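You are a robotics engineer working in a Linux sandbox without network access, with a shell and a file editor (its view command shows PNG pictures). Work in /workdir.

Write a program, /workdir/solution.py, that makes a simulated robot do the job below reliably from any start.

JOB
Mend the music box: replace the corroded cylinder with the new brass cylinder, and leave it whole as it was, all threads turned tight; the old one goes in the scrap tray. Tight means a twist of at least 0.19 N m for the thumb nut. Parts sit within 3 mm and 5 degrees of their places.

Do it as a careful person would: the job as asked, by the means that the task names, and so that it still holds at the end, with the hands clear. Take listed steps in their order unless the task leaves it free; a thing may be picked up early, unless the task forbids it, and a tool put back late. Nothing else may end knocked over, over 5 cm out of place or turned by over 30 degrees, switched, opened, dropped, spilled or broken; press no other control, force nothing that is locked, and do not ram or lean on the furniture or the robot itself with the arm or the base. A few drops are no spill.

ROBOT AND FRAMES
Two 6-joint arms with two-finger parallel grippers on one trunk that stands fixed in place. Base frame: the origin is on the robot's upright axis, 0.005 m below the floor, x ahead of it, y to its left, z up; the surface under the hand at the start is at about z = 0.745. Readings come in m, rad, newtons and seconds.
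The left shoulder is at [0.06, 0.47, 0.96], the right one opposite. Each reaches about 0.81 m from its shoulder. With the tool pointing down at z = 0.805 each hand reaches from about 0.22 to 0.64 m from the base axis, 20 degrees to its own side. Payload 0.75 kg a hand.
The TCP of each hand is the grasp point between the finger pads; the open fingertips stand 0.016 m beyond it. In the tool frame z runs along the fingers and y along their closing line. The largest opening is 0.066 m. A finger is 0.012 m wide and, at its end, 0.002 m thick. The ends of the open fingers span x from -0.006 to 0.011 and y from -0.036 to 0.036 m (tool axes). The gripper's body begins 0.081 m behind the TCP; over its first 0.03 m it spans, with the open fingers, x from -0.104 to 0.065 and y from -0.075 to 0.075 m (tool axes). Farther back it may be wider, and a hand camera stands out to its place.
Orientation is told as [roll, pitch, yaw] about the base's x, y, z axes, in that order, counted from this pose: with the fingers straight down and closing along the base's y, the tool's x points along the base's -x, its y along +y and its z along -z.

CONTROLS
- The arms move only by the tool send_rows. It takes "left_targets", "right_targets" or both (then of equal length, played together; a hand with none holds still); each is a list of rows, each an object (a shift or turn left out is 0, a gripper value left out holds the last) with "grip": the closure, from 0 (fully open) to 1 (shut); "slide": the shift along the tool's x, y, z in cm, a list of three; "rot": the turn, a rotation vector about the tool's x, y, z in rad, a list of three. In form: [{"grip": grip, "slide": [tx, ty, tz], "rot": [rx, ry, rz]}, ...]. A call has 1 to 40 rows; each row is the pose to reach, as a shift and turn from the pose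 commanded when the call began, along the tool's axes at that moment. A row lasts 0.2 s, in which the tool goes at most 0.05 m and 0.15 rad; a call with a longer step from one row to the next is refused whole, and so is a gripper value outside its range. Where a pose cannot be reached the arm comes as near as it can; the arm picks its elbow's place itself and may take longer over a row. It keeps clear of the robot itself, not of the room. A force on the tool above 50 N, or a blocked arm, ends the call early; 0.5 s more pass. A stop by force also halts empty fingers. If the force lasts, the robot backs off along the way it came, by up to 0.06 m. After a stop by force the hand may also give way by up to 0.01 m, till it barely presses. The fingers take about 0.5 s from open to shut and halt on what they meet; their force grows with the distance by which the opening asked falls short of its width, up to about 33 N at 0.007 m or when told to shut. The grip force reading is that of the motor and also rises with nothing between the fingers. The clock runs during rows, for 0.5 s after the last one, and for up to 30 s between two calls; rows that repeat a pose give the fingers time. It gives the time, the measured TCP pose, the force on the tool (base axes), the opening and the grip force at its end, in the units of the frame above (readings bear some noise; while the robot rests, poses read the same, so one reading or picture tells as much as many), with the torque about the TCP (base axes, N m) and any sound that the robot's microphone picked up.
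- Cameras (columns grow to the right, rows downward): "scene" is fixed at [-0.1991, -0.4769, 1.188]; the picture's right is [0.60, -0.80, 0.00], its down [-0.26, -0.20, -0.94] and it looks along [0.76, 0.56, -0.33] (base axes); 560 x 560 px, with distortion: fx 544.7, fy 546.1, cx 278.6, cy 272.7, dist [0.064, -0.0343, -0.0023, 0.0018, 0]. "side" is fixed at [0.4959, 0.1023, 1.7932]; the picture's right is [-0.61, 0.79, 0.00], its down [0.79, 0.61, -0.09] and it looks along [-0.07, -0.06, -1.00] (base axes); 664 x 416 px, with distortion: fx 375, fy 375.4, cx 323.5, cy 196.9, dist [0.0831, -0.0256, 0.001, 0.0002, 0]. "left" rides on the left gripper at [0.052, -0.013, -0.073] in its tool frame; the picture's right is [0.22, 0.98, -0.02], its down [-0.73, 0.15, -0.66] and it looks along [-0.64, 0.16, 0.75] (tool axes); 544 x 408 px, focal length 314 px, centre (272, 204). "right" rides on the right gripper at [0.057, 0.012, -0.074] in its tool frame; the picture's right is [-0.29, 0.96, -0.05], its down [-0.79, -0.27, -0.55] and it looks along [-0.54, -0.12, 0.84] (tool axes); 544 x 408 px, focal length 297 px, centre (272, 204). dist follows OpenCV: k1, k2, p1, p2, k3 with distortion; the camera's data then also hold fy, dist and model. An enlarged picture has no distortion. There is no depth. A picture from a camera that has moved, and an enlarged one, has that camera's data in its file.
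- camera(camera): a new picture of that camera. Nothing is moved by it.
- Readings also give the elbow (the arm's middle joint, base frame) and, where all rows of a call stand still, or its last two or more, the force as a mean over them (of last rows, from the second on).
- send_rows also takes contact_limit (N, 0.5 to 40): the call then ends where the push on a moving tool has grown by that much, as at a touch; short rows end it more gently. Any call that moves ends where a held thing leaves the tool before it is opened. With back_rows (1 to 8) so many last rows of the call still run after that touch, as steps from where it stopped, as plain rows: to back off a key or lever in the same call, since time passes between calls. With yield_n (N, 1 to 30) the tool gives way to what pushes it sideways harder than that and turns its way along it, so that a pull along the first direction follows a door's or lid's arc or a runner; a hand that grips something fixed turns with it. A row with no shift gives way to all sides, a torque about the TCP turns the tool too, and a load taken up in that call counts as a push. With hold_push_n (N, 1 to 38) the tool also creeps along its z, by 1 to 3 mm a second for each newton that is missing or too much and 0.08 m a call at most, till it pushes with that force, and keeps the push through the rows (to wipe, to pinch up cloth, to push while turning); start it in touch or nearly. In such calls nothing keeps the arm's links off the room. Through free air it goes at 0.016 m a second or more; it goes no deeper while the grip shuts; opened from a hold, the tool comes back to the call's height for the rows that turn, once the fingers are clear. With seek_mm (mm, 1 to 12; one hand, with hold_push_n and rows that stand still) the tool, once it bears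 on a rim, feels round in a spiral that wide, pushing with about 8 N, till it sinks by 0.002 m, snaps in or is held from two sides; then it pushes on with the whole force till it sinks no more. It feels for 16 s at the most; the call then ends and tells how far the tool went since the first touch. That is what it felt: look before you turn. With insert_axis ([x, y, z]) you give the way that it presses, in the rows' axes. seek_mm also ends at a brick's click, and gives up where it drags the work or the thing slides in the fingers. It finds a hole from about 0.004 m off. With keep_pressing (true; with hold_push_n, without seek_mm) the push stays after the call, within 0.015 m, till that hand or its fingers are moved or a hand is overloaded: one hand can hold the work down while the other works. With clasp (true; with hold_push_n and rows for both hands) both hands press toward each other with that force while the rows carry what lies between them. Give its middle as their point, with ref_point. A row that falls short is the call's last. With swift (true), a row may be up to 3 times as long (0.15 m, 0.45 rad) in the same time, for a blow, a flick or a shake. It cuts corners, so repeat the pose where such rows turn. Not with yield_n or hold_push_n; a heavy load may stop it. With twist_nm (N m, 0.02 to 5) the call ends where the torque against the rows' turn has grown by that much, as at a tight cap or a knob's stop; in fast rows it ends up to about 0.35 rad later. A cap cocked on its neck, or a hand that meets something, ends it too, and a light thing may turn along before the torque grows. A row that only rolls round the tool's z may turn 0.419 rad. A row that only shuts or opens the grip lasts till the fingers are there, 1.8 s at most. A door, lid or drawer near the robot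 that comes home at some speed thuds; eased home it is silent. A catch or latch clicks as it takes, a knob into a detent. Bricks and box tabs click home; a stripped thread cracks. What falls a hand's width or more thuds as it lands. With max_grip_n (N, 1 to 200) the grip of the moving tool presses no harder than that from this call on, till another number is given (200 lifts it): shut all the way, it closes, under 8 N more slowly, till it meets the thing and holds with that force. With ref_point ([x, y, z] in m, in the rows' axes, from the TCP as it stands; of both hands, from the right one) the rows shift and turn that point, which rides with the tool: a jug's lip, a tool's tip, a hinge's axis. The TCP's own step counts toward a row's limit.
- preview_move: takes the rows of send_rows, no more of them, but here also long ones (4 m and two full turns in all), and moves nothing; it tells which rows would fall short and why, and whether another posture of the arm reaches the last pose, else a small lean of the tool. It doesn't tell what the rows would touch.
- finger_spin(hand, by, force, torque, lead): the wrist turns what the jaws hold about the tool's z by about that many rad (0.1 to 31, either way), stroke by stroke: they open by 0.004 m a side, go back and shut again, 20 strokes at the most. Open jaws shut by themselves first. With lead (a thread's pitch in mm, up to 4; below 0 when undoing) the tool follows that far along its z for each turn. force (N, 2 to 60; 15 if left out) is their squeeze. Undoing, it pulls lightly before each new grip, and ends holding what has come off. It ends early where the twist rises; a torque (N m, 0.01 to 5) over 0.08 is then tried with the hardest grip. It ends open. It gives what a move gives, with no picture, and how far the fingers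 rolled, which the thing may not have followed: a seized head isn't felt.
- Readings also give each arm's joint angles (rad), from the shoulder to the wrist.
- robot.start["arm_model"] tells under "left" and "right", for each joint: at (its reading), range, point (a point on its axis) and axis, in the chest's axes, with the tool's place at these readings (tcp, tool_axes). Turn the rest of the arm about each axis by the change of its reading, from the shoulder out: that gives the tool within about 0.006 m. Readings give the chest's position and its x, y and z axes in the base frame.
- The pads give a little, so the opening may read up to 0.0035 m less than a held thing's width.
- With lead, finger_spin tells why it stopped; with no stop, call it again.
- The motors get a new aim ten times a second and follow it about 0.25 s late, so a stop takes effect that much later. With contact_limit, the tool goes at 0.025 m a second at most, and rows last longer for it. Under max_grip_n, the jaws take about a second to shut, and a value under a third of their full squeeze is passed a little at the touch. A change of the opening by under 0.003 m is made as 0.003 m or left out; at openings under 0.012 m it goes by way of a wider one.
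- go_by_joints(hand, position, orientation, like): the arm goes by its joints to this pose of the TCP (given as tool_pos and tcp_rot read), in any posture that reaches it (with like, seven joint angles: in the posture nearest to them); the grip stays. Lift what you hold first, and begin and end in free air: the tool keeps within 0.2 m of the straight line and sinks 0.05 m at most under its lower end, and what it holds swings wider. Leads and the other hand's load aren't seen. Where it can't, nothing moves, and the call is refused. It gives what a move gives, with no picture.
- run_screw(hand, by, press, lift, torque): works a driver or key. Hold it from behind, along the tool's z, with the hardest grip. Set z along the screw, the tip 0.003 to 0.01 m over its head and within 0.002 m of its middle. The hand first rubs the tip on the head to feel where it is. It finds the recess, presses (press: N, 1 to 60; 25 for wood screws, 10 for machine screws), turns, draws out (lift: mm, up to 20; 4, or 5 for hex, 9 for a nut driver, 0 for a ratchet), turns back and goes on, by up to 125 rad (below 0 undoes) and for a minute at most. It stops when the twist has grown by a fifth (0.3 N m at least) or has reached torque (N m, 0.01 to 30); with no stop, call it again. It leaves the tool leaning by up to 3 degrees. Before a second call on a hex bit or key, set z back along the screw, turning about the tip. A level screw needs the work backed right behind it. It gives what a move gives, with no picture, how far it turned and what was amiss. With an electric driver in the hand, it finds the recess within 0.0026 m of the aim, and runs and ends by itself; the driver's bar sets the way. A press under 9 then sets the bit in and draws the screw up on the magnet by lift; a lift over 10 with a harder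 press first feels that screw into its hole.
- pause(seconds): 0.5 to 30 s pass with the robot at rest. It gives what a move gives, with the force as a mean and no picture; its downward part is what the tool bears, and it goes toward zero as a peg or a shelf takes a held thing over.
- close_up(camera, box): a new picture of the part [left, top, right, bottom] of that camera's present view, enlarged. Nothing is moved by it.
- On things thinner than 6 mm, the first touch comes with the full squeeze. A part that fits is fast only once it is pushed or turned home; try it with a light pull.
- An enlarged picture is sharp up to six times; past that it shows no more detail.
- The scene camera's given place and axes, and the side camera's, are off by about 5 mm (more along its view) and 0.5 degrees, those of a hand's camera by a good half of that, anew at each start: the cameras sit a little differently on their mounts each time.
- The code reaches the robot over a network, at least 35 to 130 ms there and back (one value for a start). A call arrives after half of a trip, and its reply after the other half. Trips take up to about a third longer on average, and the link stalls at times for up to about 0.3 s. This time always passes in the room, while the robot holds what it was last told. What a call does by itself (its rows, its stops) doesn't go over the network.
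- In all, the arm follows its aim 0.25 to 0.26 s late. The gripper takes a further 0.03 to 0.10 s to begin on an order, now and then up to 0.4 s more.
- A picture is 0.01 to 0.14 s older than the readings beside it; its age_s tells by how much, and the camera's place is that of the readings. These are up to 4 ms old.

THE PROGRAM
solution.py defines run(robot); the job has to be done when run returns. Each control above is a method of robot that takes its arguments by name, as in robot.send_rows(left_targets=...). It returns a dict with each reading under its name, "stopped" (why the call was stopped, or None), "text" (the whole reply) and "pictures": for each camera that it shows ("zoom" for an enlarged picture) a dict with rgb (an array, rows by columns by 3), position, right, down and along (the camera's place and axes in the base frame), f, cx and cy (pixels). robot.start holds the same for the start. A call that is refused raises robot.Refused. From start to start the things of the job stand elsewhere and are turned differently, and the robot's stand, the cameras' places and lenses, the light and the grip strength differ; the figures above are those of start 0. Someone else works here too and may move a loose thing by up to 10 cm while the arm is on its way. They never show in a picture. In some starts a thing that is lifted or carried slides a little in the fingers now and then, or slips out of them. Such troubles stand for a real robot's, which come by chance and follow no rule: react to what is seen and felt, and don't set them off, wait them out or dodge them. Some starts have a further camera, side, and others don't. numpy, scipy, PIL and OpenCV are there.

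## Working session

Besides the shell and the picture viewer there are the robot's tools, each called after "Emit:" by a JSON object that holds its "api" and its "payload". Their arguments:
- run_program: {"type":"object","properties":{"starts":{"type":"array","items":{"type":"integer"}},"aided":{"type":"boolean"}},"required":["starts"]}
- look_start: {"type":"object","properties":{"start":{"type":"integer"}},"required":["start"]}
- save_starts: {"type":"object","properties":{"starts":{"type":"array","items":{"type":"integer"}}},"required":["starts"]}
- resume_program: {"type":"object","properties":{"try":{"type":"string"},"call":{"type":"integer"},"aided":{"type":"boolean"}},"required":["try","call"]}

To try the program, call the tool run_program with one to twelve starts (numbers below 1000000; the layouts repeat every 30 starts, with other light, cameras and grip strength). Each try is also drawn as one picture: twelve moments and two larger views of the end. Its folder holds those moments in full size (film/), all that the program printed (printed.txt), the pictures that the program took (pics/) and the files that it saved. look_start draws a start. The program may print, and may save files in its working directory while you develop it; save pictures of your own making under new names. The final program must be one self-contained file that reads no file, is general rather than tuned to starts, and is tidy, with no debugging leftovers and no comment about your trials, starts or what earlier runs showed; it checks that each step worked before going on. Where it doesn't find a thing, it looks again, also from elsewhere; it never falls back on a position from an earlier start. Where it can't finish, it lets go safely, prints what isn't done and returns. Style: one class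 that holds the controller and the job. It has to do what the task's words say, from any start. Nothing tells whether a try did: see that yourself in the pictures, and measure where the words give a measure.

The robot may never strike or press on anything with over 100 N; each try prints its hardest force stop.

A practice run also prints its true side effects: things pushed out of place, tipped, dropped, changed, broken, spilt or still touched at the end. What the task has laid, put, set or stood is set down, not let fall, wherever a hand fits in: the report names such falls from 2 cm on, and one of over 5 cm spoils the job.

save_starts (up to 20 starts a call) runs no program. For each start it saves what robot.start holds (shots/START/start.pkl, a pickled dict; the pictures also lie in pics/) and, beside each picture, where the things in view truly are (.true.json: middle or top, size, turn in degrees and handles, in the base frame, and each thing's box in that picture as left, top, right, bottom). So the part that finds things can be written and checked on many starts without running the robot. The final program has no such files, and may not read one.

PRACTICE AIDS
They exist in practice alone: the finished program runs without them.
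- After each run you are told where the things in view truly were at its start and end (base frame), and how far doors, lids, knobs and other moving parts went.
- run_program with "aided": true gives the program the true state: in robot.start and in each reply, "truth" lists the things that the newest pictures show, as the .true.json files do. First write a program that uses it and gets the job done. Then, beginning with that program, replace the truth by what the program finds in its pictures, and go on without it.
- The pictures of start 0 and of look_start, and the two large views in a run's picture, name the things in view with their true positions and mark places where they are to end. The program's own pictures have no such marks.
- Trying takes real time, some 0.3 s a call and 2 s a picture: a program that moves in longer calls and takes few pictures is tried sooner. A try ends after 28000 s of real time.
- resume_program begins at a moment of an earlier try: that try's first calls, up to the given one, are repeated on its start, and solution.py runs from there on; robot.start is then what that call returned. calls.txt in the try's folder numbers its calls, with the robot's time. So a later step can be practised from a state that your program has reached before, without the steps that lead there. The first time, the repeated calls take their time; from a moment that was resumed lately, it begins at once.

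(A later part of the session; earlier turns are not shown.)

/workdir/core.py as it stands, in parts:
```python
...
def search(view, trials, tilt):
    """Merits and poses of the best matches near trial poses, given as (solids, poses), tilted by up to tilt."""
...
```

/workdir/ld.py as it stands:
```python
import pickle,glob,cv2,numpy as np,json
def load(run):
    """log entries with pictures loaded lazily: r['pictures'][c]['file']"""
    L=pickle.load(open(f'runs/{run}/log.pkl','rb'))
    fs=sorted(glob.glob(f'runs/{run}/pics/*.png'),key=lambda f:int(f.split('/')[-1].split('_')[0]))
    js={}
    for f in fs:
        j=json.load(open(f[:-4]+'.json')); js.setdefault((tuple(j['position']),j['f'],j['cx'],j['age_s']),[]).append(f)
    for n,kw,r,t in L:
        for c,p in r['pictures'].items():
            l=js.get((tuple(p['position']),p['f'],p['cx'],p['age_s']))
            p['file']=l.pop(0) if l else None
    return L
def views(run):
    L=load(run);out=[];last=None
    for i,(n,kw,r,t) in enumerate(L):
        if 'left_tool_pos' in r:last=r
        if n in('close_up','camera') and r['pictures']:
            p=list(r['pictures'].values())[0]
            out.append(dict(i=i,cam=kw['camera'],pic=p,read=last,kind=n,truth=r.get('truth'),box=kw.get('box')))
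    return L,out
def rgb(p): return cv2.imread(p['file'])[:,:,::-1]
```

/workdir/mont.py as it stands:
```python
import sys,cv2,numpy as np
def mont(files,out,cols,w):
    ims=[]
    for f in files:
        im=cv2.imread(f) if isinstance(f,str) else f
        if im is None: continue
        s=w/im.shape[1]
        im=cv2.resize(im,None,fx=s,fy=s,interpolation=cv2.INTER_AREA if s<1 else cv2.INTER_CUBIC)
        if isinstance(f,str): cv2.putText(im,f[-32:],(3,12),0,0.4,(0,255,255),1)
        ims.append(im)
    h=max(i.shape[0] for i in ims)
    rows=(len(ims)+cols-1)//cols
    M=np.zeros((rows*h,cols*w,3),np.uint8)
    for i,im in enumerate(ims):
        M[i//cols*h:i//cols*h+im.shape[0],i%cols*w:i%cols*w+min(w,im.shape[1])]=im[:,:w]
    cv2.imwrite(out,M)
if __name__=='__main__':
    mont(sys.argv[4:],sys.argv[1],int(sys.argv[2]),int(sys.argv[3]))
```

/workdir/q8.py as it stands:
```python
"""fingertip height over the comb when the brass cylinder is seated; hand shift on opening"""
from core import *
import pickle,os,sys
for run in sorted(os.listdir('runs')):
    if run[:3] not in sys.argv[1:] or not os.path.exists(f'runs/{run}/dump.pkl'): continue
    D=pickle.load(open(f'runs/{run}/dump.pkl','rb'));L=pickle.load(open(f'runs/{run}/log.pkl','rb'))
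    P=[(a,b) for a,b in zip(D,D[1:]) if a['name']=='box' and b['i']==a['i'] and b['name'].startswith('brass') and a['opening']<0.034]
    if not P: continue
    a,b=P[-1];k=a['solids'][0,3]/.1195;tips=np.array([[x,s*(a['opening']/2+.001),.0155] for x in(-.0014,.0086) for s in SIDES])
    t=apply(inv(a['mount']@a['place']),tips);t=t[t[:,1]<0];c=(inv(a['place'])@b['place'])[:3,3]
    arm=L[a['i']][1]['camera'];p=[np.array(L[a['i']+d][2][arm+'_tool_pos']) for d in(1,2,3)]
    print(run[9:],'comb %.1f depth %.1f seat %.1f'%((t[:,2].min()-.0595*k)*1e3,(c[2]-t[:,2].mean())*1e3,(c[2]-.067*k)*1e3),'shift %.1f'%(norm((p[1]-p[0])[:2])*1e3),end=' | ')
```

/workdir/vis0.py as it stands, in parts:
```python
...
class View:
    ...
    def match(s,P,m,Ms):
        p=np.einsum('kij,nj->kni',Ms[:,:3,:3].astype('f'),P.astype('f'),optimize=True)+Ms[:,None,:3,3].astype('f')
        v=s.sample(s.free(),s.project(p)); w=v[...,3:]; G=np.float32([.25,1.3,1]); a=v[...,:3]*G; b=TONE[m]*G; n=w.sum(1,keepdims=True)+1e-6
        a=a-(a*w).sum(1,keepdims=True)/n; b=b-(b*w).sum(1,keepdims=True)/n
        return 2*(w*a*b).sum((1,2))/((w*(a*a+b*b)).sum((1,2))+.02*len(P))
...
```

Emit:
{"api": "run_program", "payload": {"starts": [210,213,214,216,217,221,222,223,224,225,226,228], "aided": true}}

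```text
start 210: the program ran to its end; ended at 2408 s after 1609 calls; force stops 0; side effects: none; picture: runs/024_start210/film.png
truly, at the start (base frame, m): music box middle [0.441, -0.006, 0.789], turned -76.0 degrees; brass cylinder middle [0.449, -0.261, 0.778], turned -99.0 degrees; bearing bridge middle [0.458, -0.002, 0.824], turned -76.0 degrees; thumb nut middle [0.45, 0.068, 0.828], turned 178.0 degrees; thumb nut middle [0.483, -0.067, 0.828], turned -76.0 degrees; corroded cylinder middle [0.441, -0.006, 0.81], turned -76.0 degrees; scrap top [0.529, 0.292, 0.749], turned -132.0 degrees; scrap tray middle [0.529, 0.292, 0.759], turned -132.0 degrees; cylinder holder middle [0.449, -0.261, 0.764], turned -99.0 degrees
truly, at the end (base frame, m): music box middle [0.442, -0.008, 0.789], turned -77.0 degrees; brass cylinder middle [0.442, -0.008, 0.81], turned -77.0 degrees; bearing bridge middle [0.46, -0.003, 0.824], turned -76.0 degrees; thumb nut middle [0.452, 0.066, 0.828], turned 79.0 degrees; thumb nut middle [0.484, -0.069, 0.828], turned -173.0 degrees; corroded cylinder middle [0.524, 0.296, 0.764], turned 48.0 degrees; cylinder holder middle [0.448, -0.261, 0.764], turned -99.0 degrees; scrap tray middle [0.529, 0.292, 0.759], turned -132.0 degrees; lantern crank middle [0.614, -0.679, 0.77], turned to -0.0 degrees (shut 0.0, open 360.0)
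truly, parts that move: lantern crank turns from 0 (shut) to 360 (open) degrees: -0 at the start, -0 to -0 on the way, -0 at the end; lantern switch turns from 0 (shut) to 24 (open) degrees: -0 at the start, -0 to -0 on the way, -0 at the end
!  tight 0.32
!  tight 0.30
real 2660 s, cpu 141 s, rss 205 MB

start 213: the program ran to its end; ended at 2572 s after 1541 calls; force stops 0; side effects: none; picture: runs/024_start213/film.png
truly, at the start (base frame, m): music box middle [0.412, -0.003, 0.777], turned -97.0 degrees; brass cylinder middle [0.4, -0.248, 0.767], turned 91.0 degrees; bearing bridge middle [0.429, -0.006, 0.81], turned -97.0 degrees; thumb nut middle [0.445, 0.059, 0.814], turned -97.0 degrees; thumb nut middle [0.429, -0.072, 0.815], turned -116.0 degrees; corroded cylinder middle [0.412, -0.003, 0.797], turned -97.0 degrees; scrap top [0.433, 0.303, 0.739], turned -81.0 degrees; scrap tray middle [0.433, 0.303, 0.749], turned -81.0 degrees; cylinder holder middle [0.4, -0.248, 0.753], turned -89.0 degrees; music box leaflet middle [0.754, 0.146, 0.867], turned -110.0 degrees
truly, at the end (base frame, m): music box middle [0.406, -0.006, 0.777], turned -100.0 degrees; brass cylinder middle [0.406, -0.006, 0.797], turned 80.0 degrees; bearing bridge middle [0.424, -0.009, 0.81], turned -100.0 degrees; thumb nut middle [0.443, 0.055, 0.814], turned 105.0 degrees; thumb nut middle [0.419, -0.076, 0.814], turned -113.0 degrees; corroded cylinder middle [0.432, 0.301, 0.753], turned -81.0 degrees; scrap top [0.433, 0.303, 0.739], turned -81.0 degrees; lantern crank middle [0.454, -0.706, 0.764], turned to -0.0 degrees (shut 0.0, open 360.0); scrap tray middle [0.433, 0.303, 0.749], turned -81.0 degrees; cylinder holder middle [0.399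, -0.248, 0.753], turned -90.0 degrees
truly, parts that move: lantern crank turns from 0 (shut) to 360 (open) degrees: -0 at the start, -0 to -0 on the way, -0 at the end; lantern switch turns from 0 (shut) to 24 (open) degrees: -0 at the start, -0 to -0 on the way, -0 at the end
Trouble: the left thumb nut isn't where it was
!  @ 811 fasten left thumb nut
!  search left thumb nut @ 821
!  make out left  2.76 [432.7 159.8 734.3|0.0 -1.4 0.0]
!  tight 0.38
!  tight 0.35
real 2659 s, cpu 167 s, rss 203 MB

start 214: the program ran to its end; ended at 2036 s after 1175 calls; force stops 0; side effects: none; picture: runs/024_start214/film.png
truly, at the start (base frame, m): music box middle [0.575, -0.173, 0.784], turned -113.0 degrees; brass cylinder middle [0.478, -0.388, 0.774], turned -76.0 degrees; bearing bridge middle [0.591, -0.18, 0.819], turned -113.0 degrees; thumb nut middle [0.626, -0.119, 0.823], turned -113.0 degrees; thumb nut middle [0.572, -0.247, 0.824], turned -120.0 degrees; corroded cylinder middle [0.575, -0.173, 0.806], turned -113.0 degrees; scrap top [0.514, 0.174, 0.744], turned -126.0 degrees; scrap tray middle [0.514, 0.174, 0.754], turned -126.0 degrees; cylinder holder middle [0.478, -0.388, 0.759], turned -76.0 degrees
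truly, at the end (base frame, m): music box middle [0.572, -0.176, 0.784], turned -112.0 degrees; brass cylinder middle [0.571, -0.176, 0.806], turned -112.0 degrees; bearing bridge middle [0.745, -0.366, 0.75], turned -139.0 degrees; thumb nut middle [0.435, -0.16, 0.75], turned 177.0 degrees; thumb nut middle [0.436, -0.082, 0.75], turned 77.0 degrees; corroded cylinder middle [0.515, 0.169, 0.759], turned 54.0 degrees; scrap top [0.514, 0.174, 0.744], turned -126.0 degrees; cylinder holder middle [0.476, -0.388, 0.759], turned -75.0 degrees; lantern crank middle [0.516, -0.788, 0.758], turned to -0.0 degrees (shut 0.0, open 360.0)
truly, parts that move: lantern crank turns from 0 (shut) to 360 (open) degrees: -0 at the start, -0 to -0 on the way, -0 at the end; lantern switch turns from 0 (shut) to 24 (open) degrees: -0 at the start, -0 to -0 on the way, -0 at the end
Trouble: the bridge isn't where it was
!  @ 821 put_in bridge
!  search bridge @ 831
!  make out bridg 6.05 [735.2 -337.8 739.9|0.5 -0.3 -138.6]
Trouble: the bridge is out of reach
!  @ 874 put_in bridge
Trouble: the bridge is out of reach
!  @ 903 put_in bridge
Trouble: the bridge is out of reach
!  @ 932 put_in bridge
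Trouble: the bridge is out of reach
!  @ 961 put_in bridge
Trouble: the bridge is out of reach
!  @ 990 put_in bridge
Trouble: the bridge is out of reach
!  @ 1019 put_in bridge
Trouble: the bridge is out of reach
!  @ 1048 put_in bridge
Trouble: the bridge is out of reach
!  @ 1077 put_in bridge
Trouble: the bridge is out of reach
!  @ 1106 put_in bridge
Trouble: the bridge is out of reach
!  @ 1135 put_in bridge
Trouble: the bridge is out of reach
!  @ 1164 put_in bridge
Not done: put in the bridge
Not done: fasten the left thumb nut
Not done: fasten the right thumb nut
real 2002 s, cpu 185 s, rss 205 MB

start 216: the program ran to its end; ended at 2423 s after 1517 calls; force stops 0; side effects: none; picture: runs/024_start216/film.png
truly, at the start (base frame, m): music box middle [0.428, 0.026, 0.781], turned -74.0 degrees; brass cylinder middle [0.436, -0.226, 0.771], turned -105.0 degrees; bearing bridge middle [0.445, 0.03, 0.815], turned -74.0 degrees; thumb nut middle [0.434, 0.096, 0.819], turned -1.0 degrees; thumb nut middle [0.471, -0.031, 0.819], turned 41.0 degrees; corroded cylinder middle [0.428, 0.026, 0.802], turned -74.0 degrees; scrap top [0.438, 0.311, 0.743], turned -112.0 degrees; cylinder holder middle [0.436, -0.226, 0.758], turned -105.0 degrees; scrap tray middle [0.438, 0.311, 0.753], turned -112.0 degrees
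truly, at the end (base frame, m): music box middle [0.421, 0.017, 0.781], turned -76.0 degrees; brass cylinder middle [0.421, 0.017, 0.802], turned -77.0 degrees; bearing bridge middle [0.437, 0.021, 0.815], turned -76.0 degrees; thumb nut middle [0.43, 0.087, 0.818], turned 6.0 degrees; thumb nut middle [0.461, -0.041, 0.818], turned -114.0 degrees; corroded cylinder middle [0.438, 0.308, 0.757], turned -113.0 degrees; scrap top [0.438, 0.311, 0.743], turned -112.0 degrees; scrap tray middle [0.438, 0.311, 0.753], turned -112.0 degrees; lantern crank middle [0.61, -0.615, 0.759], turned to -0.0 degrees (shut 0.0, open 360.0); cylinder holder middle [0.435, -0.226, 0.758], turned -105.0 degrees
truly, parts that move: lantern crank turns from 0 (shut) to 360 (open) degrees: -0 at the start, -0 to -0 on the way, -0 at the end; lantern switch turns from 0 (shut) to 24 (open) degrees: -0 at the start, -0 to -0 on the way, -0 at the end
!  tight 0.33
!  tight 0.22
!  tight 0.29
real 2646 s, cpu 137 s, rss 198 MB

start 217: the program ran to its end; ended at 2609 s after 1630 calls; force stops 0; side effects: none; picture: runs/024_start217/film.png
truly, at the start (base frame, m): music box middle [0.406, 0.007, 0.784], turned -104.0 degrees; brass cylinder middle [0.478, -0.223, 0.774], turned -74.0 degrees; bearing bridge middle [0.423, 0.003, 0.818], turned -104.0 degrees; thumb nut middle [0.446, 0.066, 0.822], turned -104.0 degrees; thumb nut middle [0.415, -0.064, 0.822], turned 167.0 degrees; corroded cylinder middle [0.406, 0.007, 0.805], turned -104.0 degrees; scrap top [0.462, 0.29, 0.746], turned -67.0 degrees; cylinder holder middle [0.478, -0.223, 0.76], turned -74.0 degrees; scrap tray middle [0.462, 0.29, 0.757], turned -67.0 degrees
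truly, at the end (base frame, m): music box middle [0.403, 0.008, 0.784], turned -103.0 degrees; brass cylinder middle [0.403, 0.009, 0.805], turned -103.0 degrees; bearing bridge middle [0.42, 0.004, 0.818], turned -103.0 degrees; thumb nut middle [0.443, 0.067, 0.822], turned -86.0 degrees; thumb nut middle [0.413, -0.063, 0.822], turned -39.0 degrees; corroded cylinder middle [0.467, 0.289, 0.76], turned -67.0 degrees; scrap top [0.462, 0.29, 0.746], turned -67.0 degrees; scrap tray middle [0.462, 0.29, 0.757], turned -67.0 degrees
truly, parts that move: lantern crank turns from 0 (shut) to 360 (open) degrees: -0 at the start, -0 to -0 on the way, -0 at the end
!  tight 0.33
!  tight 0.29
real 2836 s, cpu 146 s, rss 200 MB

start 221: the program ran to its end; ended at 2512 s after 1515 calls; force stops 0; side effects: none; picture: runs/024_start221/film.png
truly, at the start (base frame, m): music box middle [0.427, -0.01, 0.794], turned -65.0 degrees; brass cylinder middle [0.327, -0.273, 0.782], turned -110.0 degrees; bearing bridge middle [0.444, -0.002, 0.832], turned -65.0 degrees; thumb nut middle [0.421, 0.069, 0.836], turned -65.0 degrees; thumb nut middle [0.484, -0.065, 0.836], turned 92.0 degrees; corroded cylinder middle [0.427, -0.01, 0.817], turned -65.0 degrees; scrap top [0.389, 0.269, 0.751], turned -85.0 degrees; cylinder holder middle [0.327, -0.273, 0.767], turned -110.0 degrees; scrap tray middle [0.389, 0.269, 0.762], turned -85.0 degrees; music box leaflet middle [0.676, 0.007, 0.879], turned -96.0 degrees
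truly, at the end (base frame, m): music box middle [0.423, -0.014, 0.794], turned -66.0 degrees; brass cylinder middle [0.423, -0.014, 0.817], turned -66.0 degrees; bearing bridge middle [0.44, -0.007, 0.831], turned -66.0 degrees; thumb nut middle [0.418, 0.066, 0.836], turned -114.0 degrees; thumb nut middle [0.479, -0.071, 0.836], turned -41.0 degrees; corroded cylinder middle [0.403, 0.268, 0.766], turned -85.0 degrees; scrap top [0.39, 0.268, 0.751], turned -85.0 degrees; lantern crank middle [0.476, -0.613, 0.773], turned to -0.0 degrees (shut 0.0, open 360.0); cylinder holder middle [0.327, -0.273, 0.767], turned -110.0 degrees; scrap tray middle [0.39, 0.268, 0.762], turned -85.0 degrees
truly, parts that move: lantern crank turns from 0 (shut) to 360 (open) degrees: -0 at the start, -0 to -0 on the way, -0 at the end
!  tight 0.36
!  tight 0.36
real 2727 s, cpu 138 s, rss 232 MB

start 222: the program ran to its end; ended at 3186 s after 1927 calls; force stops 0; side effects: none; picture: runs/024_start222/film.png
truly, at the start (base frame, m): music box middle [0.506, 0.147, 0.773], turned -14.0 degrees; brass cylinder middle [0.547, -0.14, 0.763], turned -81.0 degrees; bearing bridge middle [0.51, 0.163, 0.807], turned -14.0 degrees; thumb nut middle [0.448, 0.187, 0.811], turned -177.0 degrees; thumb nut middle [0.577, 0.155, 0.811], turned -14.0 degrees; corroded cylinder middle [0.506, 0.147, 0.794], turned -14.0 degrees; scrap top [0.473, 0.388, 0.736], turned -97.0 degrees; cylinder holder middle [0.547, -0.14, 0.75], turned -81.0 degrees; scrap tray middle [0.473, 0.388, 0.746], turned -97.0 degrees
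truly, at the end (base frame, m): music box middle [0.505, 0.151, 0.773], turned -12.0 degrees; brass cylinder middle [0.506, 0.151, 0.794], turned -12.0 degrees; bearing bridge middle [0.509, 0.168, 0.807], turned -13.0 degrees; thumb nut middle [0.446, 0.19, 0.811], turned 6.0 degrees; thumb nut middle [0.575, 0.162, 0.811], turned -37.0 degrees; corroded cylinder middle [0.473, 0.386, 0.75], turned -97.0 degrees; scrap top [0.473, 0.388, 0.736], turned -97.0 degrees; scrap tray middle [0.473, 0.388, 0.746], turned -97.0 degrees
truly, parts that move: lantern crank turns from 0 (shut) to 360 (open) degrees: -0 at the start, -0 to -0 on the way, -0 at the end; lantern switch turns from 0 (shut) to 24 (open) degrees: -0 at the start, -0 to -0 on the way, -0 at the end
Trouble:  10 (left hand): the held thing left the tool; 
!  @ 789 fasten left thumb nut
!  search left thumb nut @ 794
!  make out left  2.97 [398.5 -0.6 749.8|-0.1 179.7 0.6]
!  search left thumb nut @ 872
!  make out left  2.11 [429.6 -104.0 744.4|35.5 84.8 -36.1]
Trouble:  14 (right hand): the held thing left the tool; 
!  @ 937 fasten left thumb nut
!  search left thumb nut @ 943
!  make out left  2.88 [450.8 -130.9 750.7|0.0 180.0 0.5]
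!  search left thumb nut @ 1022
!  make out left  2.41 [390.8 -63.0 744.7|31.2 86.3 -30.7]
Trouble: the left thumb nut isn't where it was
!  @ 1117 fasten left thumb nut
!  search left thumb nut @ 1127
!  make out left  2.35 [355.4 45.0 733.6|-2.1 -1.5 0.0]
!  tight 0.28
!  tight 0.24
!  tight 0.22
!  tight 0.26
real 3174 s, cpu 301 s, rss 204 MB

start 223: the program ran to its end; ended at 2372 s after 1577 calls; force stops 0; side effects: none; picture: runs/024_start223/film.png
truly, at the start (base frame, m): music box middle [0.5, 0.067, 0.778], turned -90.0 degrees; brass cylinder middle [0.346, -0.158, 0.766], turned -94.0 degrees; bearing bridge middle [0.52, 0.067, 0.815], turned -90.0 degrees; thumb nut middle [0.528, 0.141, 0.821], turned 17.0 degrees; thumb nut middle [0.529, -0.007, 0.819], turned 20.0 degrees; corroded cylinder middle [0.5, 0.067, 0.801], turned -90.0 degrees; scrap top [0.347, 0.34, 0.735], turned -106.0 degrees; cylinder holder middle [0.346, -0.158, 0.751], turned -94.0 degrees; scrap tray middle [0.347, 0.34, 0.745], turned -106.0 degrees; music box leaflet middle [0.694, 0.071, 0.863], turned -94.0 degrees
truly, at the end (base frame, m): music box middle [0.496, 0.051, 0.778], turned -93.0 degrees; brass cylinder middle [0.496, 0.051, 0.801], turned -92.0 degrees; bearing bridge middle [0.515, 0.049, 0.815], turned -93.0 degrees; thumb nut middle [0.528, 0.123, 0.819], turned 29.0 degrees; thumb nut middle [0.521, -0.025, 0.819], turned 131.0 degrees; corroded cylinder middle [0.35, 0.338, 0.75], turned 74.0 degrees; scrap top [0.347, 0.34, 0.735], turned -106.0 degrees; lantern crank middle [0.423, -0.603, 0.753], turned to -0.0 degrees (shut 0.0, open 360.0); scrap tray middle [0.347, 0.34, 0.745], turned -106.0 degrees
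truly, parts that move: lantern crank turns from 0 (shut) to 360 (open) degrees: -0 at the start, -0 to -0 on the way, -0 at the end; lantern switch turns from 0 (shut) to 24 (open) degrees: -0 at the start, -0 to -0 on the way, -0 at the end
!  tight 0.36
!  tight 0.37
real 2608 s, cpu 144 s, rss 216 MB

start 224: the program ran to its end; ended at 3025 s after 1865 calls; force stops 0; side effects: none; picture: runs/024_start224/film.png
truly, at the start (base frame, m): music box middle [0.48, -0.104, 0.778], turned -84.0 degrees; brass cylinder middle [0.418, -0.345, 0.766], turned -89.0 degrees; bearing bridge middle [0.499, -0.102, 0.814], turned -84.0 degrees; thumb nut middle [0.5, -0.029, 0.819], turned -113.0 degrees; thumb nut middle [0.515, -0.173, 0.818], turned -84.0 degrees; corroded cylinder middle [0.48, -0.104, 0.8], turned -84.0 degrees; scrap top [0.578, 0.181, 0.736], turned -99.0 degrees; cylinder holder middle [0.418, -0.345, 0.752], turned -89.0 degrees; scrap tray middle [0.578, 0.181, 0.746], turned -99.0 degrees
truly, at the end (base frame, m): music box middle [0.453, -0.11, 0.778], turned -79.0 degrees; brass cylinder middle [0.454, -0.109, 0.8], turned -79.0 degrees; bearing bridge middle [0.472, -0.106, 0.814], turned -79.0 degrees; thumb nut middle [0.467, -0.034, 0.818], turned 170.0 degrees; thumb nut middle [0.494, -0.176, 0.818], turned -107.0 degrees; corroded cylinder middle [0.572, 0.172, 0.751], turned -98.0 degrees; scrap top [0.578, 0.181, 0.736], turned -99.0 degrees; cylinder holder middle [0.417, -0.345, 0.752], turned -89.0 degrees
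truly, parts that move: lantern crank turns from 0 (shut) to 360 (open) degrees: -0 at the start, -0 to -0 on the way, -0 at the end
Trouble:  4 (right hand): the held thing left the tool; 
!  @ 610 take_off right thumb nut
!  search right thumb nut @ 615
!  make out right 2.12 [478.4 -319.5 748.9|47.6 78.7 -34.6]
Trouble:  15 (right hand): the held thing left the tool; 
!  @ 771 scrap corroded cylinder
!  search corroded cylinder @ 777
!  make out corro 4.73 [461.6 -110.0 803.3|10.7 -9.5 -85.3]
!  tight 0.30
!  tight 0.33
real 3209 s, cpu 201 s, rss 203 MB

start 225: the program ran to its end; ended at 2542 s after 1500 calls; force stops 0; side effects: none; picture: runs/024_start225/film.png
truly, at the start (base frame, m): music box middle [0.351, -0.124, 0.794], turned -91.0 degrees; brass cylinder middle [0.341, -0.396, 0.782], turned -104.0 degrees; bearing bridge middle [0.37, -0.124, 0.831], turned -91.0 degrees; thumb nut middle [0.38, -0.051, 0.837], turned -49.0 degrees; thumb nut middle [0.377, -0.199, 0.837], turned 137.0 degrees; corroded cylinder middle [0.351, -0.124, 0.817], turned -91.0 degrees; scrap top [0.375, 0.172, 0.751], turned -86.0 degrees; scrap tray middle [0.375, 0.172, 0.76], turned -86.0 degrees; cylinder holder middle [0.341, -0.396, 0.767], turned -104.0 degrees; music box leaflet middle [0.696, 0.061, 0.88], turned -72.0 degrees
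truly, at the end (base frame, m): music box middle [0.347, -0.127, 0.794], turned -93.0 degrees; brass cylinder middle [0.347, -0.127, 0.817], turned -93.0 degrees; bearing bridge middle [0.367, -0.128, 0.831], turned -93.0 degrees; thumb nut middle [0.379, -0.055, 0.835], turned -81.0 degrees; thumb nut middle [0.371, -0.202, 0.835], turned 11.0 degrees; corroded cylinder middle [0.38, 0.169, 0.766], turned -85.0 degrees; scrap top [0.375, 0.172, 0.751], turned -86.0 degrees; cylinder holder middle [0.339, -0.395, 0.767], turned -104.0 degrees
truly, parts that move: lantern switch turns from 0 (shut) to 24 (open) degrees: -0 at the start, -0 to -0 on the way, -0 at the end; lantern crank turns from 0 (shut) to 360 (open) degrees: -0 at the start, -0 to -0 on the way, -0 at the end
Trouble:  8 (right hand): the held thing left the tool; 
!  @ 501 take_off right thumb nut
!  search right thumb nut @ 506
!  make out right 2.68 [491.9 -228.9 744.6|0.9 -1.3 0.0]
!  tight 0.36
!  tight 0.37
real 2702 s, cpu 166 s, rss 201 MB

start 226: the program ran to its end; ended at 2489 s after 1476 calls; force stops 0; side effects: none; picture: runs/024_start226/film.png
truly, at the start (base frame, m): music box middle [0.435, -0.007, 0.779], turned -79.0 degrees; brass cylinder middle [0.462, -0.266, 0.768], turned -76.0 degrees; bearing bridge middle [0.454, -0.003, 0.817], turned -79.0 degrees; thumb nut middle [0.449, 0.072, 0.821], turned -79.0 degrees; thumb nut middle [0.476, -0.074, 0.821], turned -79.0 degrees; corroded cylinder middle [0.435, -0.007, 0.802], turned -79.0 degrees; scrap top [0.453, 0.267, 0.736], turned -87.0 degrees; cylinder holder middle [0.462, -0.266, 0.752], turned -76.0 degrees; scrap tray middle [0.453, 0.267, 0.745], turned -87.0 degrees
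truly, at the end (base frame, m): music box middle [0.431, -0.012, 0.779], turned -82.0 degrees; brass cylinder middle [0.431, -0.011, 0.802], turned -82.0 degrees; bearing bridge middle [0.45, -0.009, 0.817], turned -82.0 degrees; thumb nut middle [0.449, 0.066, 0.821], turned -173.0 degrees; thumb nut middle [0.468, -0.082, 0.821], turned -40.0 degrees; corroded cylinder middle [0.455, 0.266, 0.751], turned -88.0 degrees; scrap top [0.453, 0.267, 0.736], turned -87.0 degrees; scrap tray middle [0.453, 0.267, 0.745], turned -87.0 degrees; cylinder holder middle [0.459, -0.267, 0.753], turned -75.0 degrees; lantern crank middle [0.637, -0.633, 0.75], turned to -0.0 degrees (shut 0.0, open 360.0)
truly, parts that move: lantern crank turns from 0 (shut) to 360 (open) degrees: -0 at the start, -0 to -0 on the way, -0 at the end; lantern switch turns from 0 (shut) to 24 (open) degrees: -0 at the start, -0 to -0 on the way, -0 at the end
Trouble: the bridge isn't where it was
!  @ 724 put_in bridge
!  search bridge @ 733
!  make out bridg 6.66 [320.7 393.2 735.0|-0.5 -0.6 89.7]
!  tight 0.34
!  tight 0.36
real 2706 s, cpu 190 s, rss 225 MB

start 228: the program ran to its end; ended at 2391 s after 1423 calls; force stops 0; side effects: none; picture: runs/024_start228/film.png
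truly, at the start (base frame, m): music box middle [0.419, 0.152, 0.793], turned -75.0 degrees; brass cylinder middle [0.4, -0.132, 0.782], turned -86.0 degrees; bearing bridge middle [0.436, 0.157, 0.828], turned -75.0 degrees; thumb nut middle [0.426, 0.227, 0.832], turned -75.0 degrees; thumb nut middle [0.463, 0.091, 0.832], turned -75.0 degrees; corroded cylinder middle [0.419, 0.152, 0.815], turned -75.0 degrees; scrap top [0.333, 0.406, 0.752], turned -100.0 degrees; cylinder holder middle [0.4, -0.132, 0.768], turned -86.0 degrees; scrap tray middle [0.333, 0.406, 0.762], turned -100.0 degrees; music box leaflet middle [0.699, 0.255, 0.881], turned -86.0 degrees
truly, at the end (base frame, m): music box middle [0.411, 0.156, 0.793], turned -74.0 degrees; brass cylinder middle [0.412, 0.156, 0.815], turned -75.0 degrees; bearing bridge middle [0.429, 0.161, 0.828], turned -75.0 degrees; thumb nut middle [0.418, 0.231, 0.832], turned 123.0 degrees; thumb nut middle [0.456, 0.096, 0.832], turned 91.0 degrees; corroded cylinder middle [0.337, 0.393, 0.767], turned -100.0 degrees; scrap top [0.336, 0.405, 0.752], turned -100.0 degrees; scrap tray middle [0.336, 0.405, 0.762], turned -100.0 degrees; lantern crank middle [0.61, -0.538, 0.766], turned to -0.0 degrees (shut 0.0, open 360.0)
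truly, parts that move: lantern crank turns from 0 (shut) to 360 (open) degrees: -0 at the start, -0 to -0 on the way, -0 at the end
!  tight 0.38
!  tight 0.40
real 2588 s, cpu 141 s, rss 200 MB
```

```bash
cd /workdir && export OMP_NUM_THREADS=1 OPENBLAS_NUM_THREADS=1 && grep -n "^rest\|^righting\|^plan\|^STEP" runs/024_start214/out.txt | head -40; cat tt.sh; python3 q8.py 024; python3 q10.py 024
```

```text
57:STEP take_off left thumb nut @ 117
254:righting left thumb nut 5.0 right a0 w24 spin 0 lean 0.6
266:rest left thumb nut [430.0 -155.0 737.6|0.0 0.0 70.4]
285:STEP take_off right thumb nut @ 443
372:righting right thumb nut 0.7 right a0 w24 spin 0 lean 0.2
384:rest right thumb nut [430.0 -75.0 740.6|0.0 0.0 46.9]
401:STEP take_off bridge @ 641
408:righting bridge 3.8 right a0 w8 spin 0 lean -0.5
420:rest bridge [660.0 -345.0 739.4|-0.0 -0.0 -138.5]
440:STEP scrap corroded cylinder @ 703
441:plan corroded cylinder ["13.6 ['right a19 w29 spin 0 lean -0.1', 'left a-19 w29 spin 0 lean 0.0']"]
486:STEP put_in brass cylinder @ 769
487:plan brass cylinder ["4.0 ['right a19 w29 spin 0 lean -0.2']"]
521:STEP put_in bridge @ 816
522:plan bridge ["7.5 ['right a0 w8 spin 0 lean -0.5']"]
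554:STEP put_in bridge @ 853
555:plan bridge ['inf []']
562:righting bridge inf left a0 w8 spin 0 lean -0.8
584:STEP put_in bridge @ 882
585:plan bridge ['inf []']
592:righting bridge inf left a0 w8 spin 0 lean -0.8
614:STEP put_in bridge @ 911
615:plan bridge ['inf []']
622:righting bridge inf left a0 w8 spin 0 lean -0.8
644:STEP put_in bridge @ 940
645:plan bridge ['inf []']
652:righting bridge inf left a0 w8 spin 0 lean -0.8
674:STEP put_in bridge @ 969
675:plan bridge ['inf []']
682:righting bridge inf left a0 w8 spin 0 lean -0.8
704:STEP put_in bridge @ 998
705:plan bridge ['inf []']
712:righting bridge inf left a0 w8 spin 0 lean -0.8
734:STEP put_in bridge @ 1027
735:plan bridge ['inf []']
742:righting bridge inf left a0 w8 spin 0 lean -0.8
764:STEP put_in bridge @ 1056
765:plan bridge ['inf []']
772:righting bridge inf left a0 w8 spin 0 lean -0.8
794:STEP put_in bridge @ 1085
#!/bin/bash
# tt.sh run name : changes of a thing's true pose, by call
python3 - "$@" <<'P'
import sys,pickle,numpy as np
L=pickle.load(open(f'runs/{sys.argv[1]}/log.pkl','rb'));a,b=(int(x) for x in sys.argv[3:5]);seen=[]
for i,(n,kw,r,t) in enumerate(L):
    if a<=i<=b and n=='camera':
        for t in r.get('truth') or []:
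            if t['name'].startswith(sys.argv[2]):
                k=np.r_[np.array(t['centre'])*1e3,t['tilt']/2]
                if all(np.abs(k-s).max()>2.5 for s in seen[-3:]): seen.append(k);print(f"@{i}({k[0]:.0f},{k[1]:.0f},{k[2]:.0f} y{t['yaw']:.0f} t{t['tilt']:.0f})",end=' ')
print()
P
210 comb 2.2 depth 4.1 seat 0.5 shift 0.1 | 213 comb 2.6 depth 3.1 seat -0.3 shift 0.7 | 214 comb 1.8 depth 5.6 seat 1.1 shift 0.7 | 216 comb 2.0 depth 3.8 seat 0.4 shift 0.0 | 217 comb 2.7 depth 3.5 seat 0.0 shift 0.1 | 221 comb 3.1 depth 4.6 seat -0.1 shift 0.4 | 222 comb 1.5 depth 4.7 seat -0.3 shift 0.3 | 223 comb 3.6 depth 2.4 seat 0.7 shift 0.3 | 224 comb 3.9 depth 3.4 seat 0.2 shift 0.1 | 225 comb 3.5 depth 4.9 seat 0.6 shift 0.3 | 226 comb 2.7 depth 4.8 seat 0.8 shift 0.4 | 228 comb 3.8 depth 1.5 seat 0.5 shift 1.0 | 210 -1 bore [0.07, 0.14, 0.34] lost 1 | gained [4, 1, 1] max [0.36, 0.23, 0.4] 0.32
210 1 bore [0.02, 0.11, 0.28] lost 0 | gained [10, 2, 0] max [0.36, 0.32, 0.28] 0.30
213 -1 bore [0.24] lost 0 | gained [14] max [0.46] 0.38
213 1 bore [0.06, 0.16, 0.41] lost 1 | gained [3] max [0.43] 0.35
216 -1 bore [0.04, 0.17, 0.34] lost 1 | gained [3] max [0.39] 0.33
216 1 bore [0.0, 0.09, 0.24] lost 0 | gained [4, 1, 2] max [0.27, 0.28, 0.26] 0.22
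216 1 bore [0.47] lost 4 | gained [2, 1, 1] max [0.37, 0.37, 0.24] 0.29
217 -1 bore [0.05, 0.1, 0.25] lost 0 | gained [10, 2, 1] max [0.39, 0.41, 0.29] 0.33
217 1 bore [0.06, 0.11, 0.32] lost 0 | gained [2, 1, 2] max [0.3, 0.25, 0.39] 0.29
221 -1 bore [0.08, 0.09, 0.22] lost 2 | gained [10] max [0.48] 0.36
221 1 bore [0.2, 0.44] lost 1 | gained [1, 2, 3] max [0.28, 0.39, 0.49] 0.36
222 -1 bore [0.13, 0.1, 0.24] lost 3 | gained [10, 6, 2] max [0.29, 0.35, 0.33] 0.28
222 1 bore [-0.02, 0.04, 0.3] lost 0 | gained [4, 1, 1] max [0.31, 0.2, 0.36] 0.24
222 1 bore [0.22, 0.4] lost 21 | gained [2, 1, 1] max [0.31, 0.26, 0.22] 0.22
222 1 bore [0.35] lost 11 | gained [2, 1, 0] max [0.35, 0.3, 0.19] 0.26
223 -1 bore [0.04, 0.14, 0.38] lost 3 | gained [4] max [0.44] 0.36
223 1 bore [0.12, 0.09, 0.11] lost -1 | gained [104, 12, 13, 3] max [0.18, 0.34, 0.39, 0.47] 0.37
224 -1 bore [0.06, 0.13, 0.05] lost -4 | gained [67, 1, 1, 0] max [0.43, 0.44, 0.15, 0.41] 0.30
224 1 bore [0.17, 0.39] lost 9 | gained [1, 4, 2] max [0.22, 0.35, 0.37] 0.33
225 -1 bore [0.12, 0.19, 0.32] lost 1 | gained [7] max [0.45] 0.36
225 1 bore [0.16, 0.11, 0.31] lost 0 | gained [10, 1] max [0.37, 0.41] 0.37
226 -1 bore [0.07, 0.16, 0.42] lost 0 | gained [1] max [0.42] 0.34
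226 1 bore [0.09, 0.14, 0.2] lost 10 | gained [0, 4, 2] max [0.19, 0.34, 0.42] 0.36
228 -1 bore [0.03, 0.15, 0.34] lost 4 | gained [6] max [0.51] 0.38
228 1 bore [0.07, 0.07, 0.2] lost 1 | gained [12] max [0.47] 0.40
```

View /workdir/runs/024_start214/film.png

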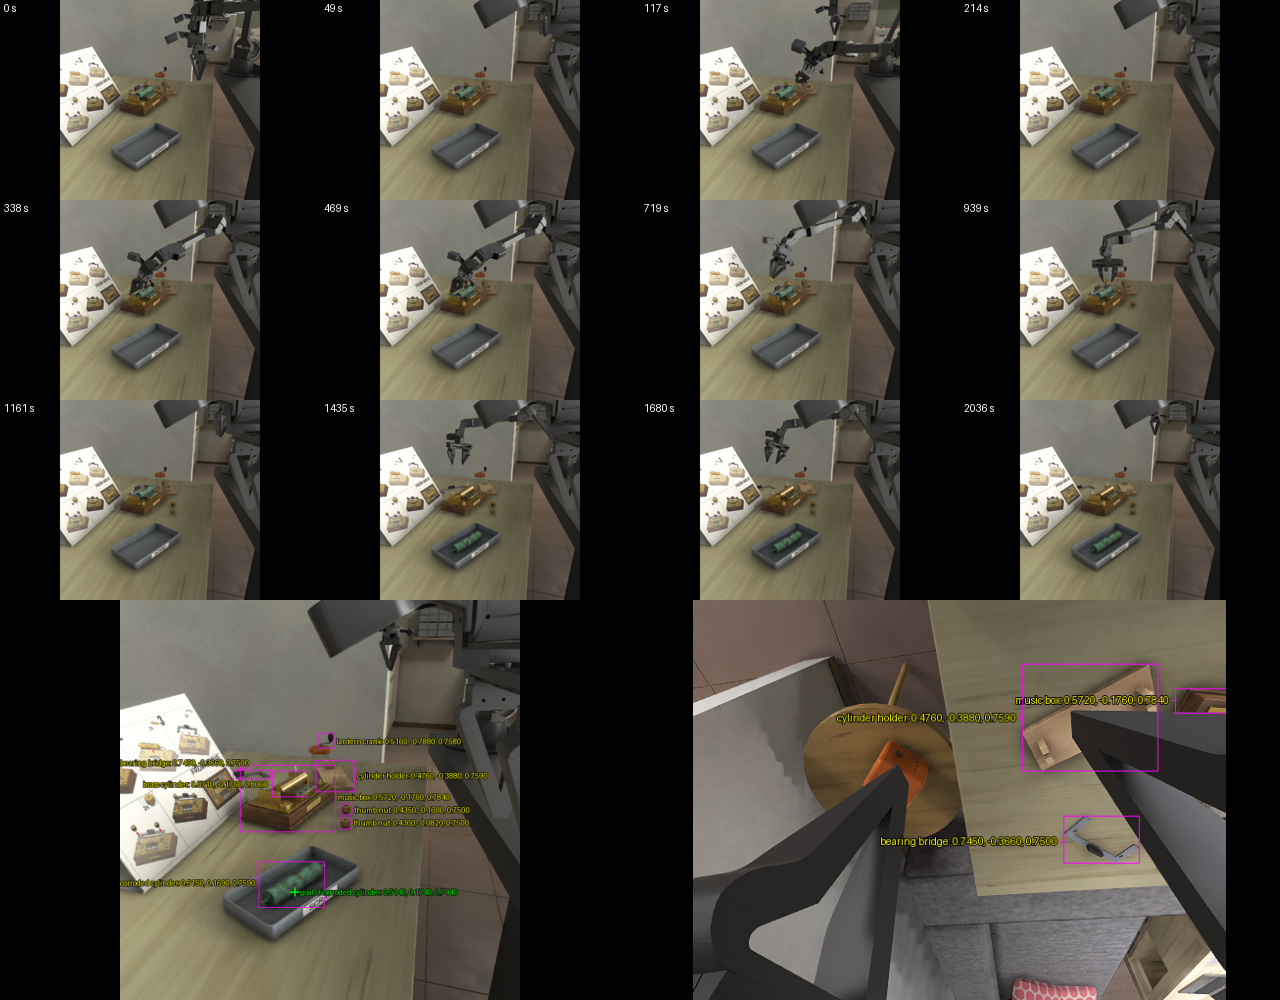

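```bash
cd /workdir && export OMP_NUM_THREADS=1 OPENBLAS_NUM_THREADS=1 && cat st.py && cat > q11.py <<'E'
import glob,re,numpy as np,collections
D=collections.defaultdict(list)
for f in sorted(glob.glob('runs/02[0234]_start*/out.txt')):
    n=int(re.search(r'start(\d+)',f).group(1))
    for l in open(f):
        m=re.match(r'rest (.*) \[(\S+) (\S+) (\S+)\|(\S+) (\S+) (\S+)\]',l)
        if m:
            x,y,z,a,b,c=map(float,m.groups()[1:]);c=np.radians(c)
            if m.group(1)=='bridge': x-=41.5*np.sin(c);y+=41.5*np.cos(c)
            D[n%30].append('%s%d'%(m.group(1)[0].replace('l','n').replace('r','n').replace('b','B'),min(np.hypot(x-60,y-s*470) for s in(-1,1))/10))
for k in sorted(D): print(k,*D[k])
E
python3 q11.py
```

```text
"""offline: rebuild the job's state near a call of a run (estimate from the nearest table map)"""
import sys,pickle,time
from solution import *
import solution as S
from ld import load,rgb
from mont import mont
S.dump=lambda *a:None
def job_at(run,i):
    L=load(run);D=pickle.load(open(f'runs/{run}/dump.pkl','rb'))
    j=MusicBoxRepair(SimpleNamespace(start=L[0][2],log=[],Refused=KeyError));m=min((d for d in D if d['name']=='map'),key=lambda d:abs(d['at']-i))
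    j.estimate=m['est'].copy();j.palette=m['palette'];j.bare,j.pale=m['bare'],m['pale']
    for a,mt in zip(j.arms,m['mounts']): a.mount=mt
    j.L=L;return j
def view_at(j,i):
    n,kw,r,t=j.L[i];arm=getattr(j,kw['camera']);j.readings=next(e[2] for e in j.L[i::-1] if 'left_tool_pos' in e[2])
    p=r['pictures'][arm.name];im=rgb(p);v=make_view({**p,'rgb':im},arm.mount,j.opening(arm),j.palette);v.arm,v.place,v.rgb,v.truth=arm,j.to_camera(arm),im,r.get('truth');return v
def show(v,items,s=2):
    im=cv2.resize(v.rgb[:,:,::-1],None,fx=s,fy=s,interpolation=cv2.INTER_CUBIC)
    for solids,place,col in items:
        pts=visible_edges(v,v.place@place,solids)[0]
        for x,y in project(v,apply(v.place@place,pts)): cv2.circle(im,(int((x+.5)*s*4),int((y+.5)*s*4)),4,col,-1,cv2.LINE_AA,2)
    return im
0 n45 n53 B40 n46 n54 B40
1 n46 n40 B45 n44 n43 n50 B46
2 n51 n48 B47 n51 n48 B48
3 n42 n53 B61 n40 n52 B60 n43 n53 B61
4 n48 n54 B62 n54 n49 n54 B53 n48 n54 B63
5 n41 n50 B49 B49 n46 n39 B45
6 n41 n40 n52 n41 n53 n51 B51 B32 B48 B37 B29 B46 B32 B33 n42 n51 n51 B52 n42 n51 B52 n54 n51 B51
7 n41 n42 n42 n42 B57 n41 n42 B57
8 n54 n41 n41 B61 n54 n44 n43 n40 B36
9 n43 n53 B46 n43 n48 B49
10 n47 n36 B53 n48 n48 B52
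11 n49 n44 B49 n49 n44 B57
12 n58 n55 n55 n39 n36 B31 n57 n55 B33 n54 n58 n55 B34 n58 n56 B31 n51 n52 n59
13 n48 n48 n48 n54 B44 n47 n47 B44
14 n50 n47 B56 n48 n47 n56 n54 n49 n46 B54 n50 n46 n51 B57
15 n43 n50 B47 B47 n48 n43 n50 B46
16 n41 n58 B30 n41 n57 B27
17 n54 n52 B58 n53 n53 n53 n63 n54 n52 B58
18 n41 n40 B43 n43 n41 B46
19 n47 n38 B39 n47 n38 B41
```

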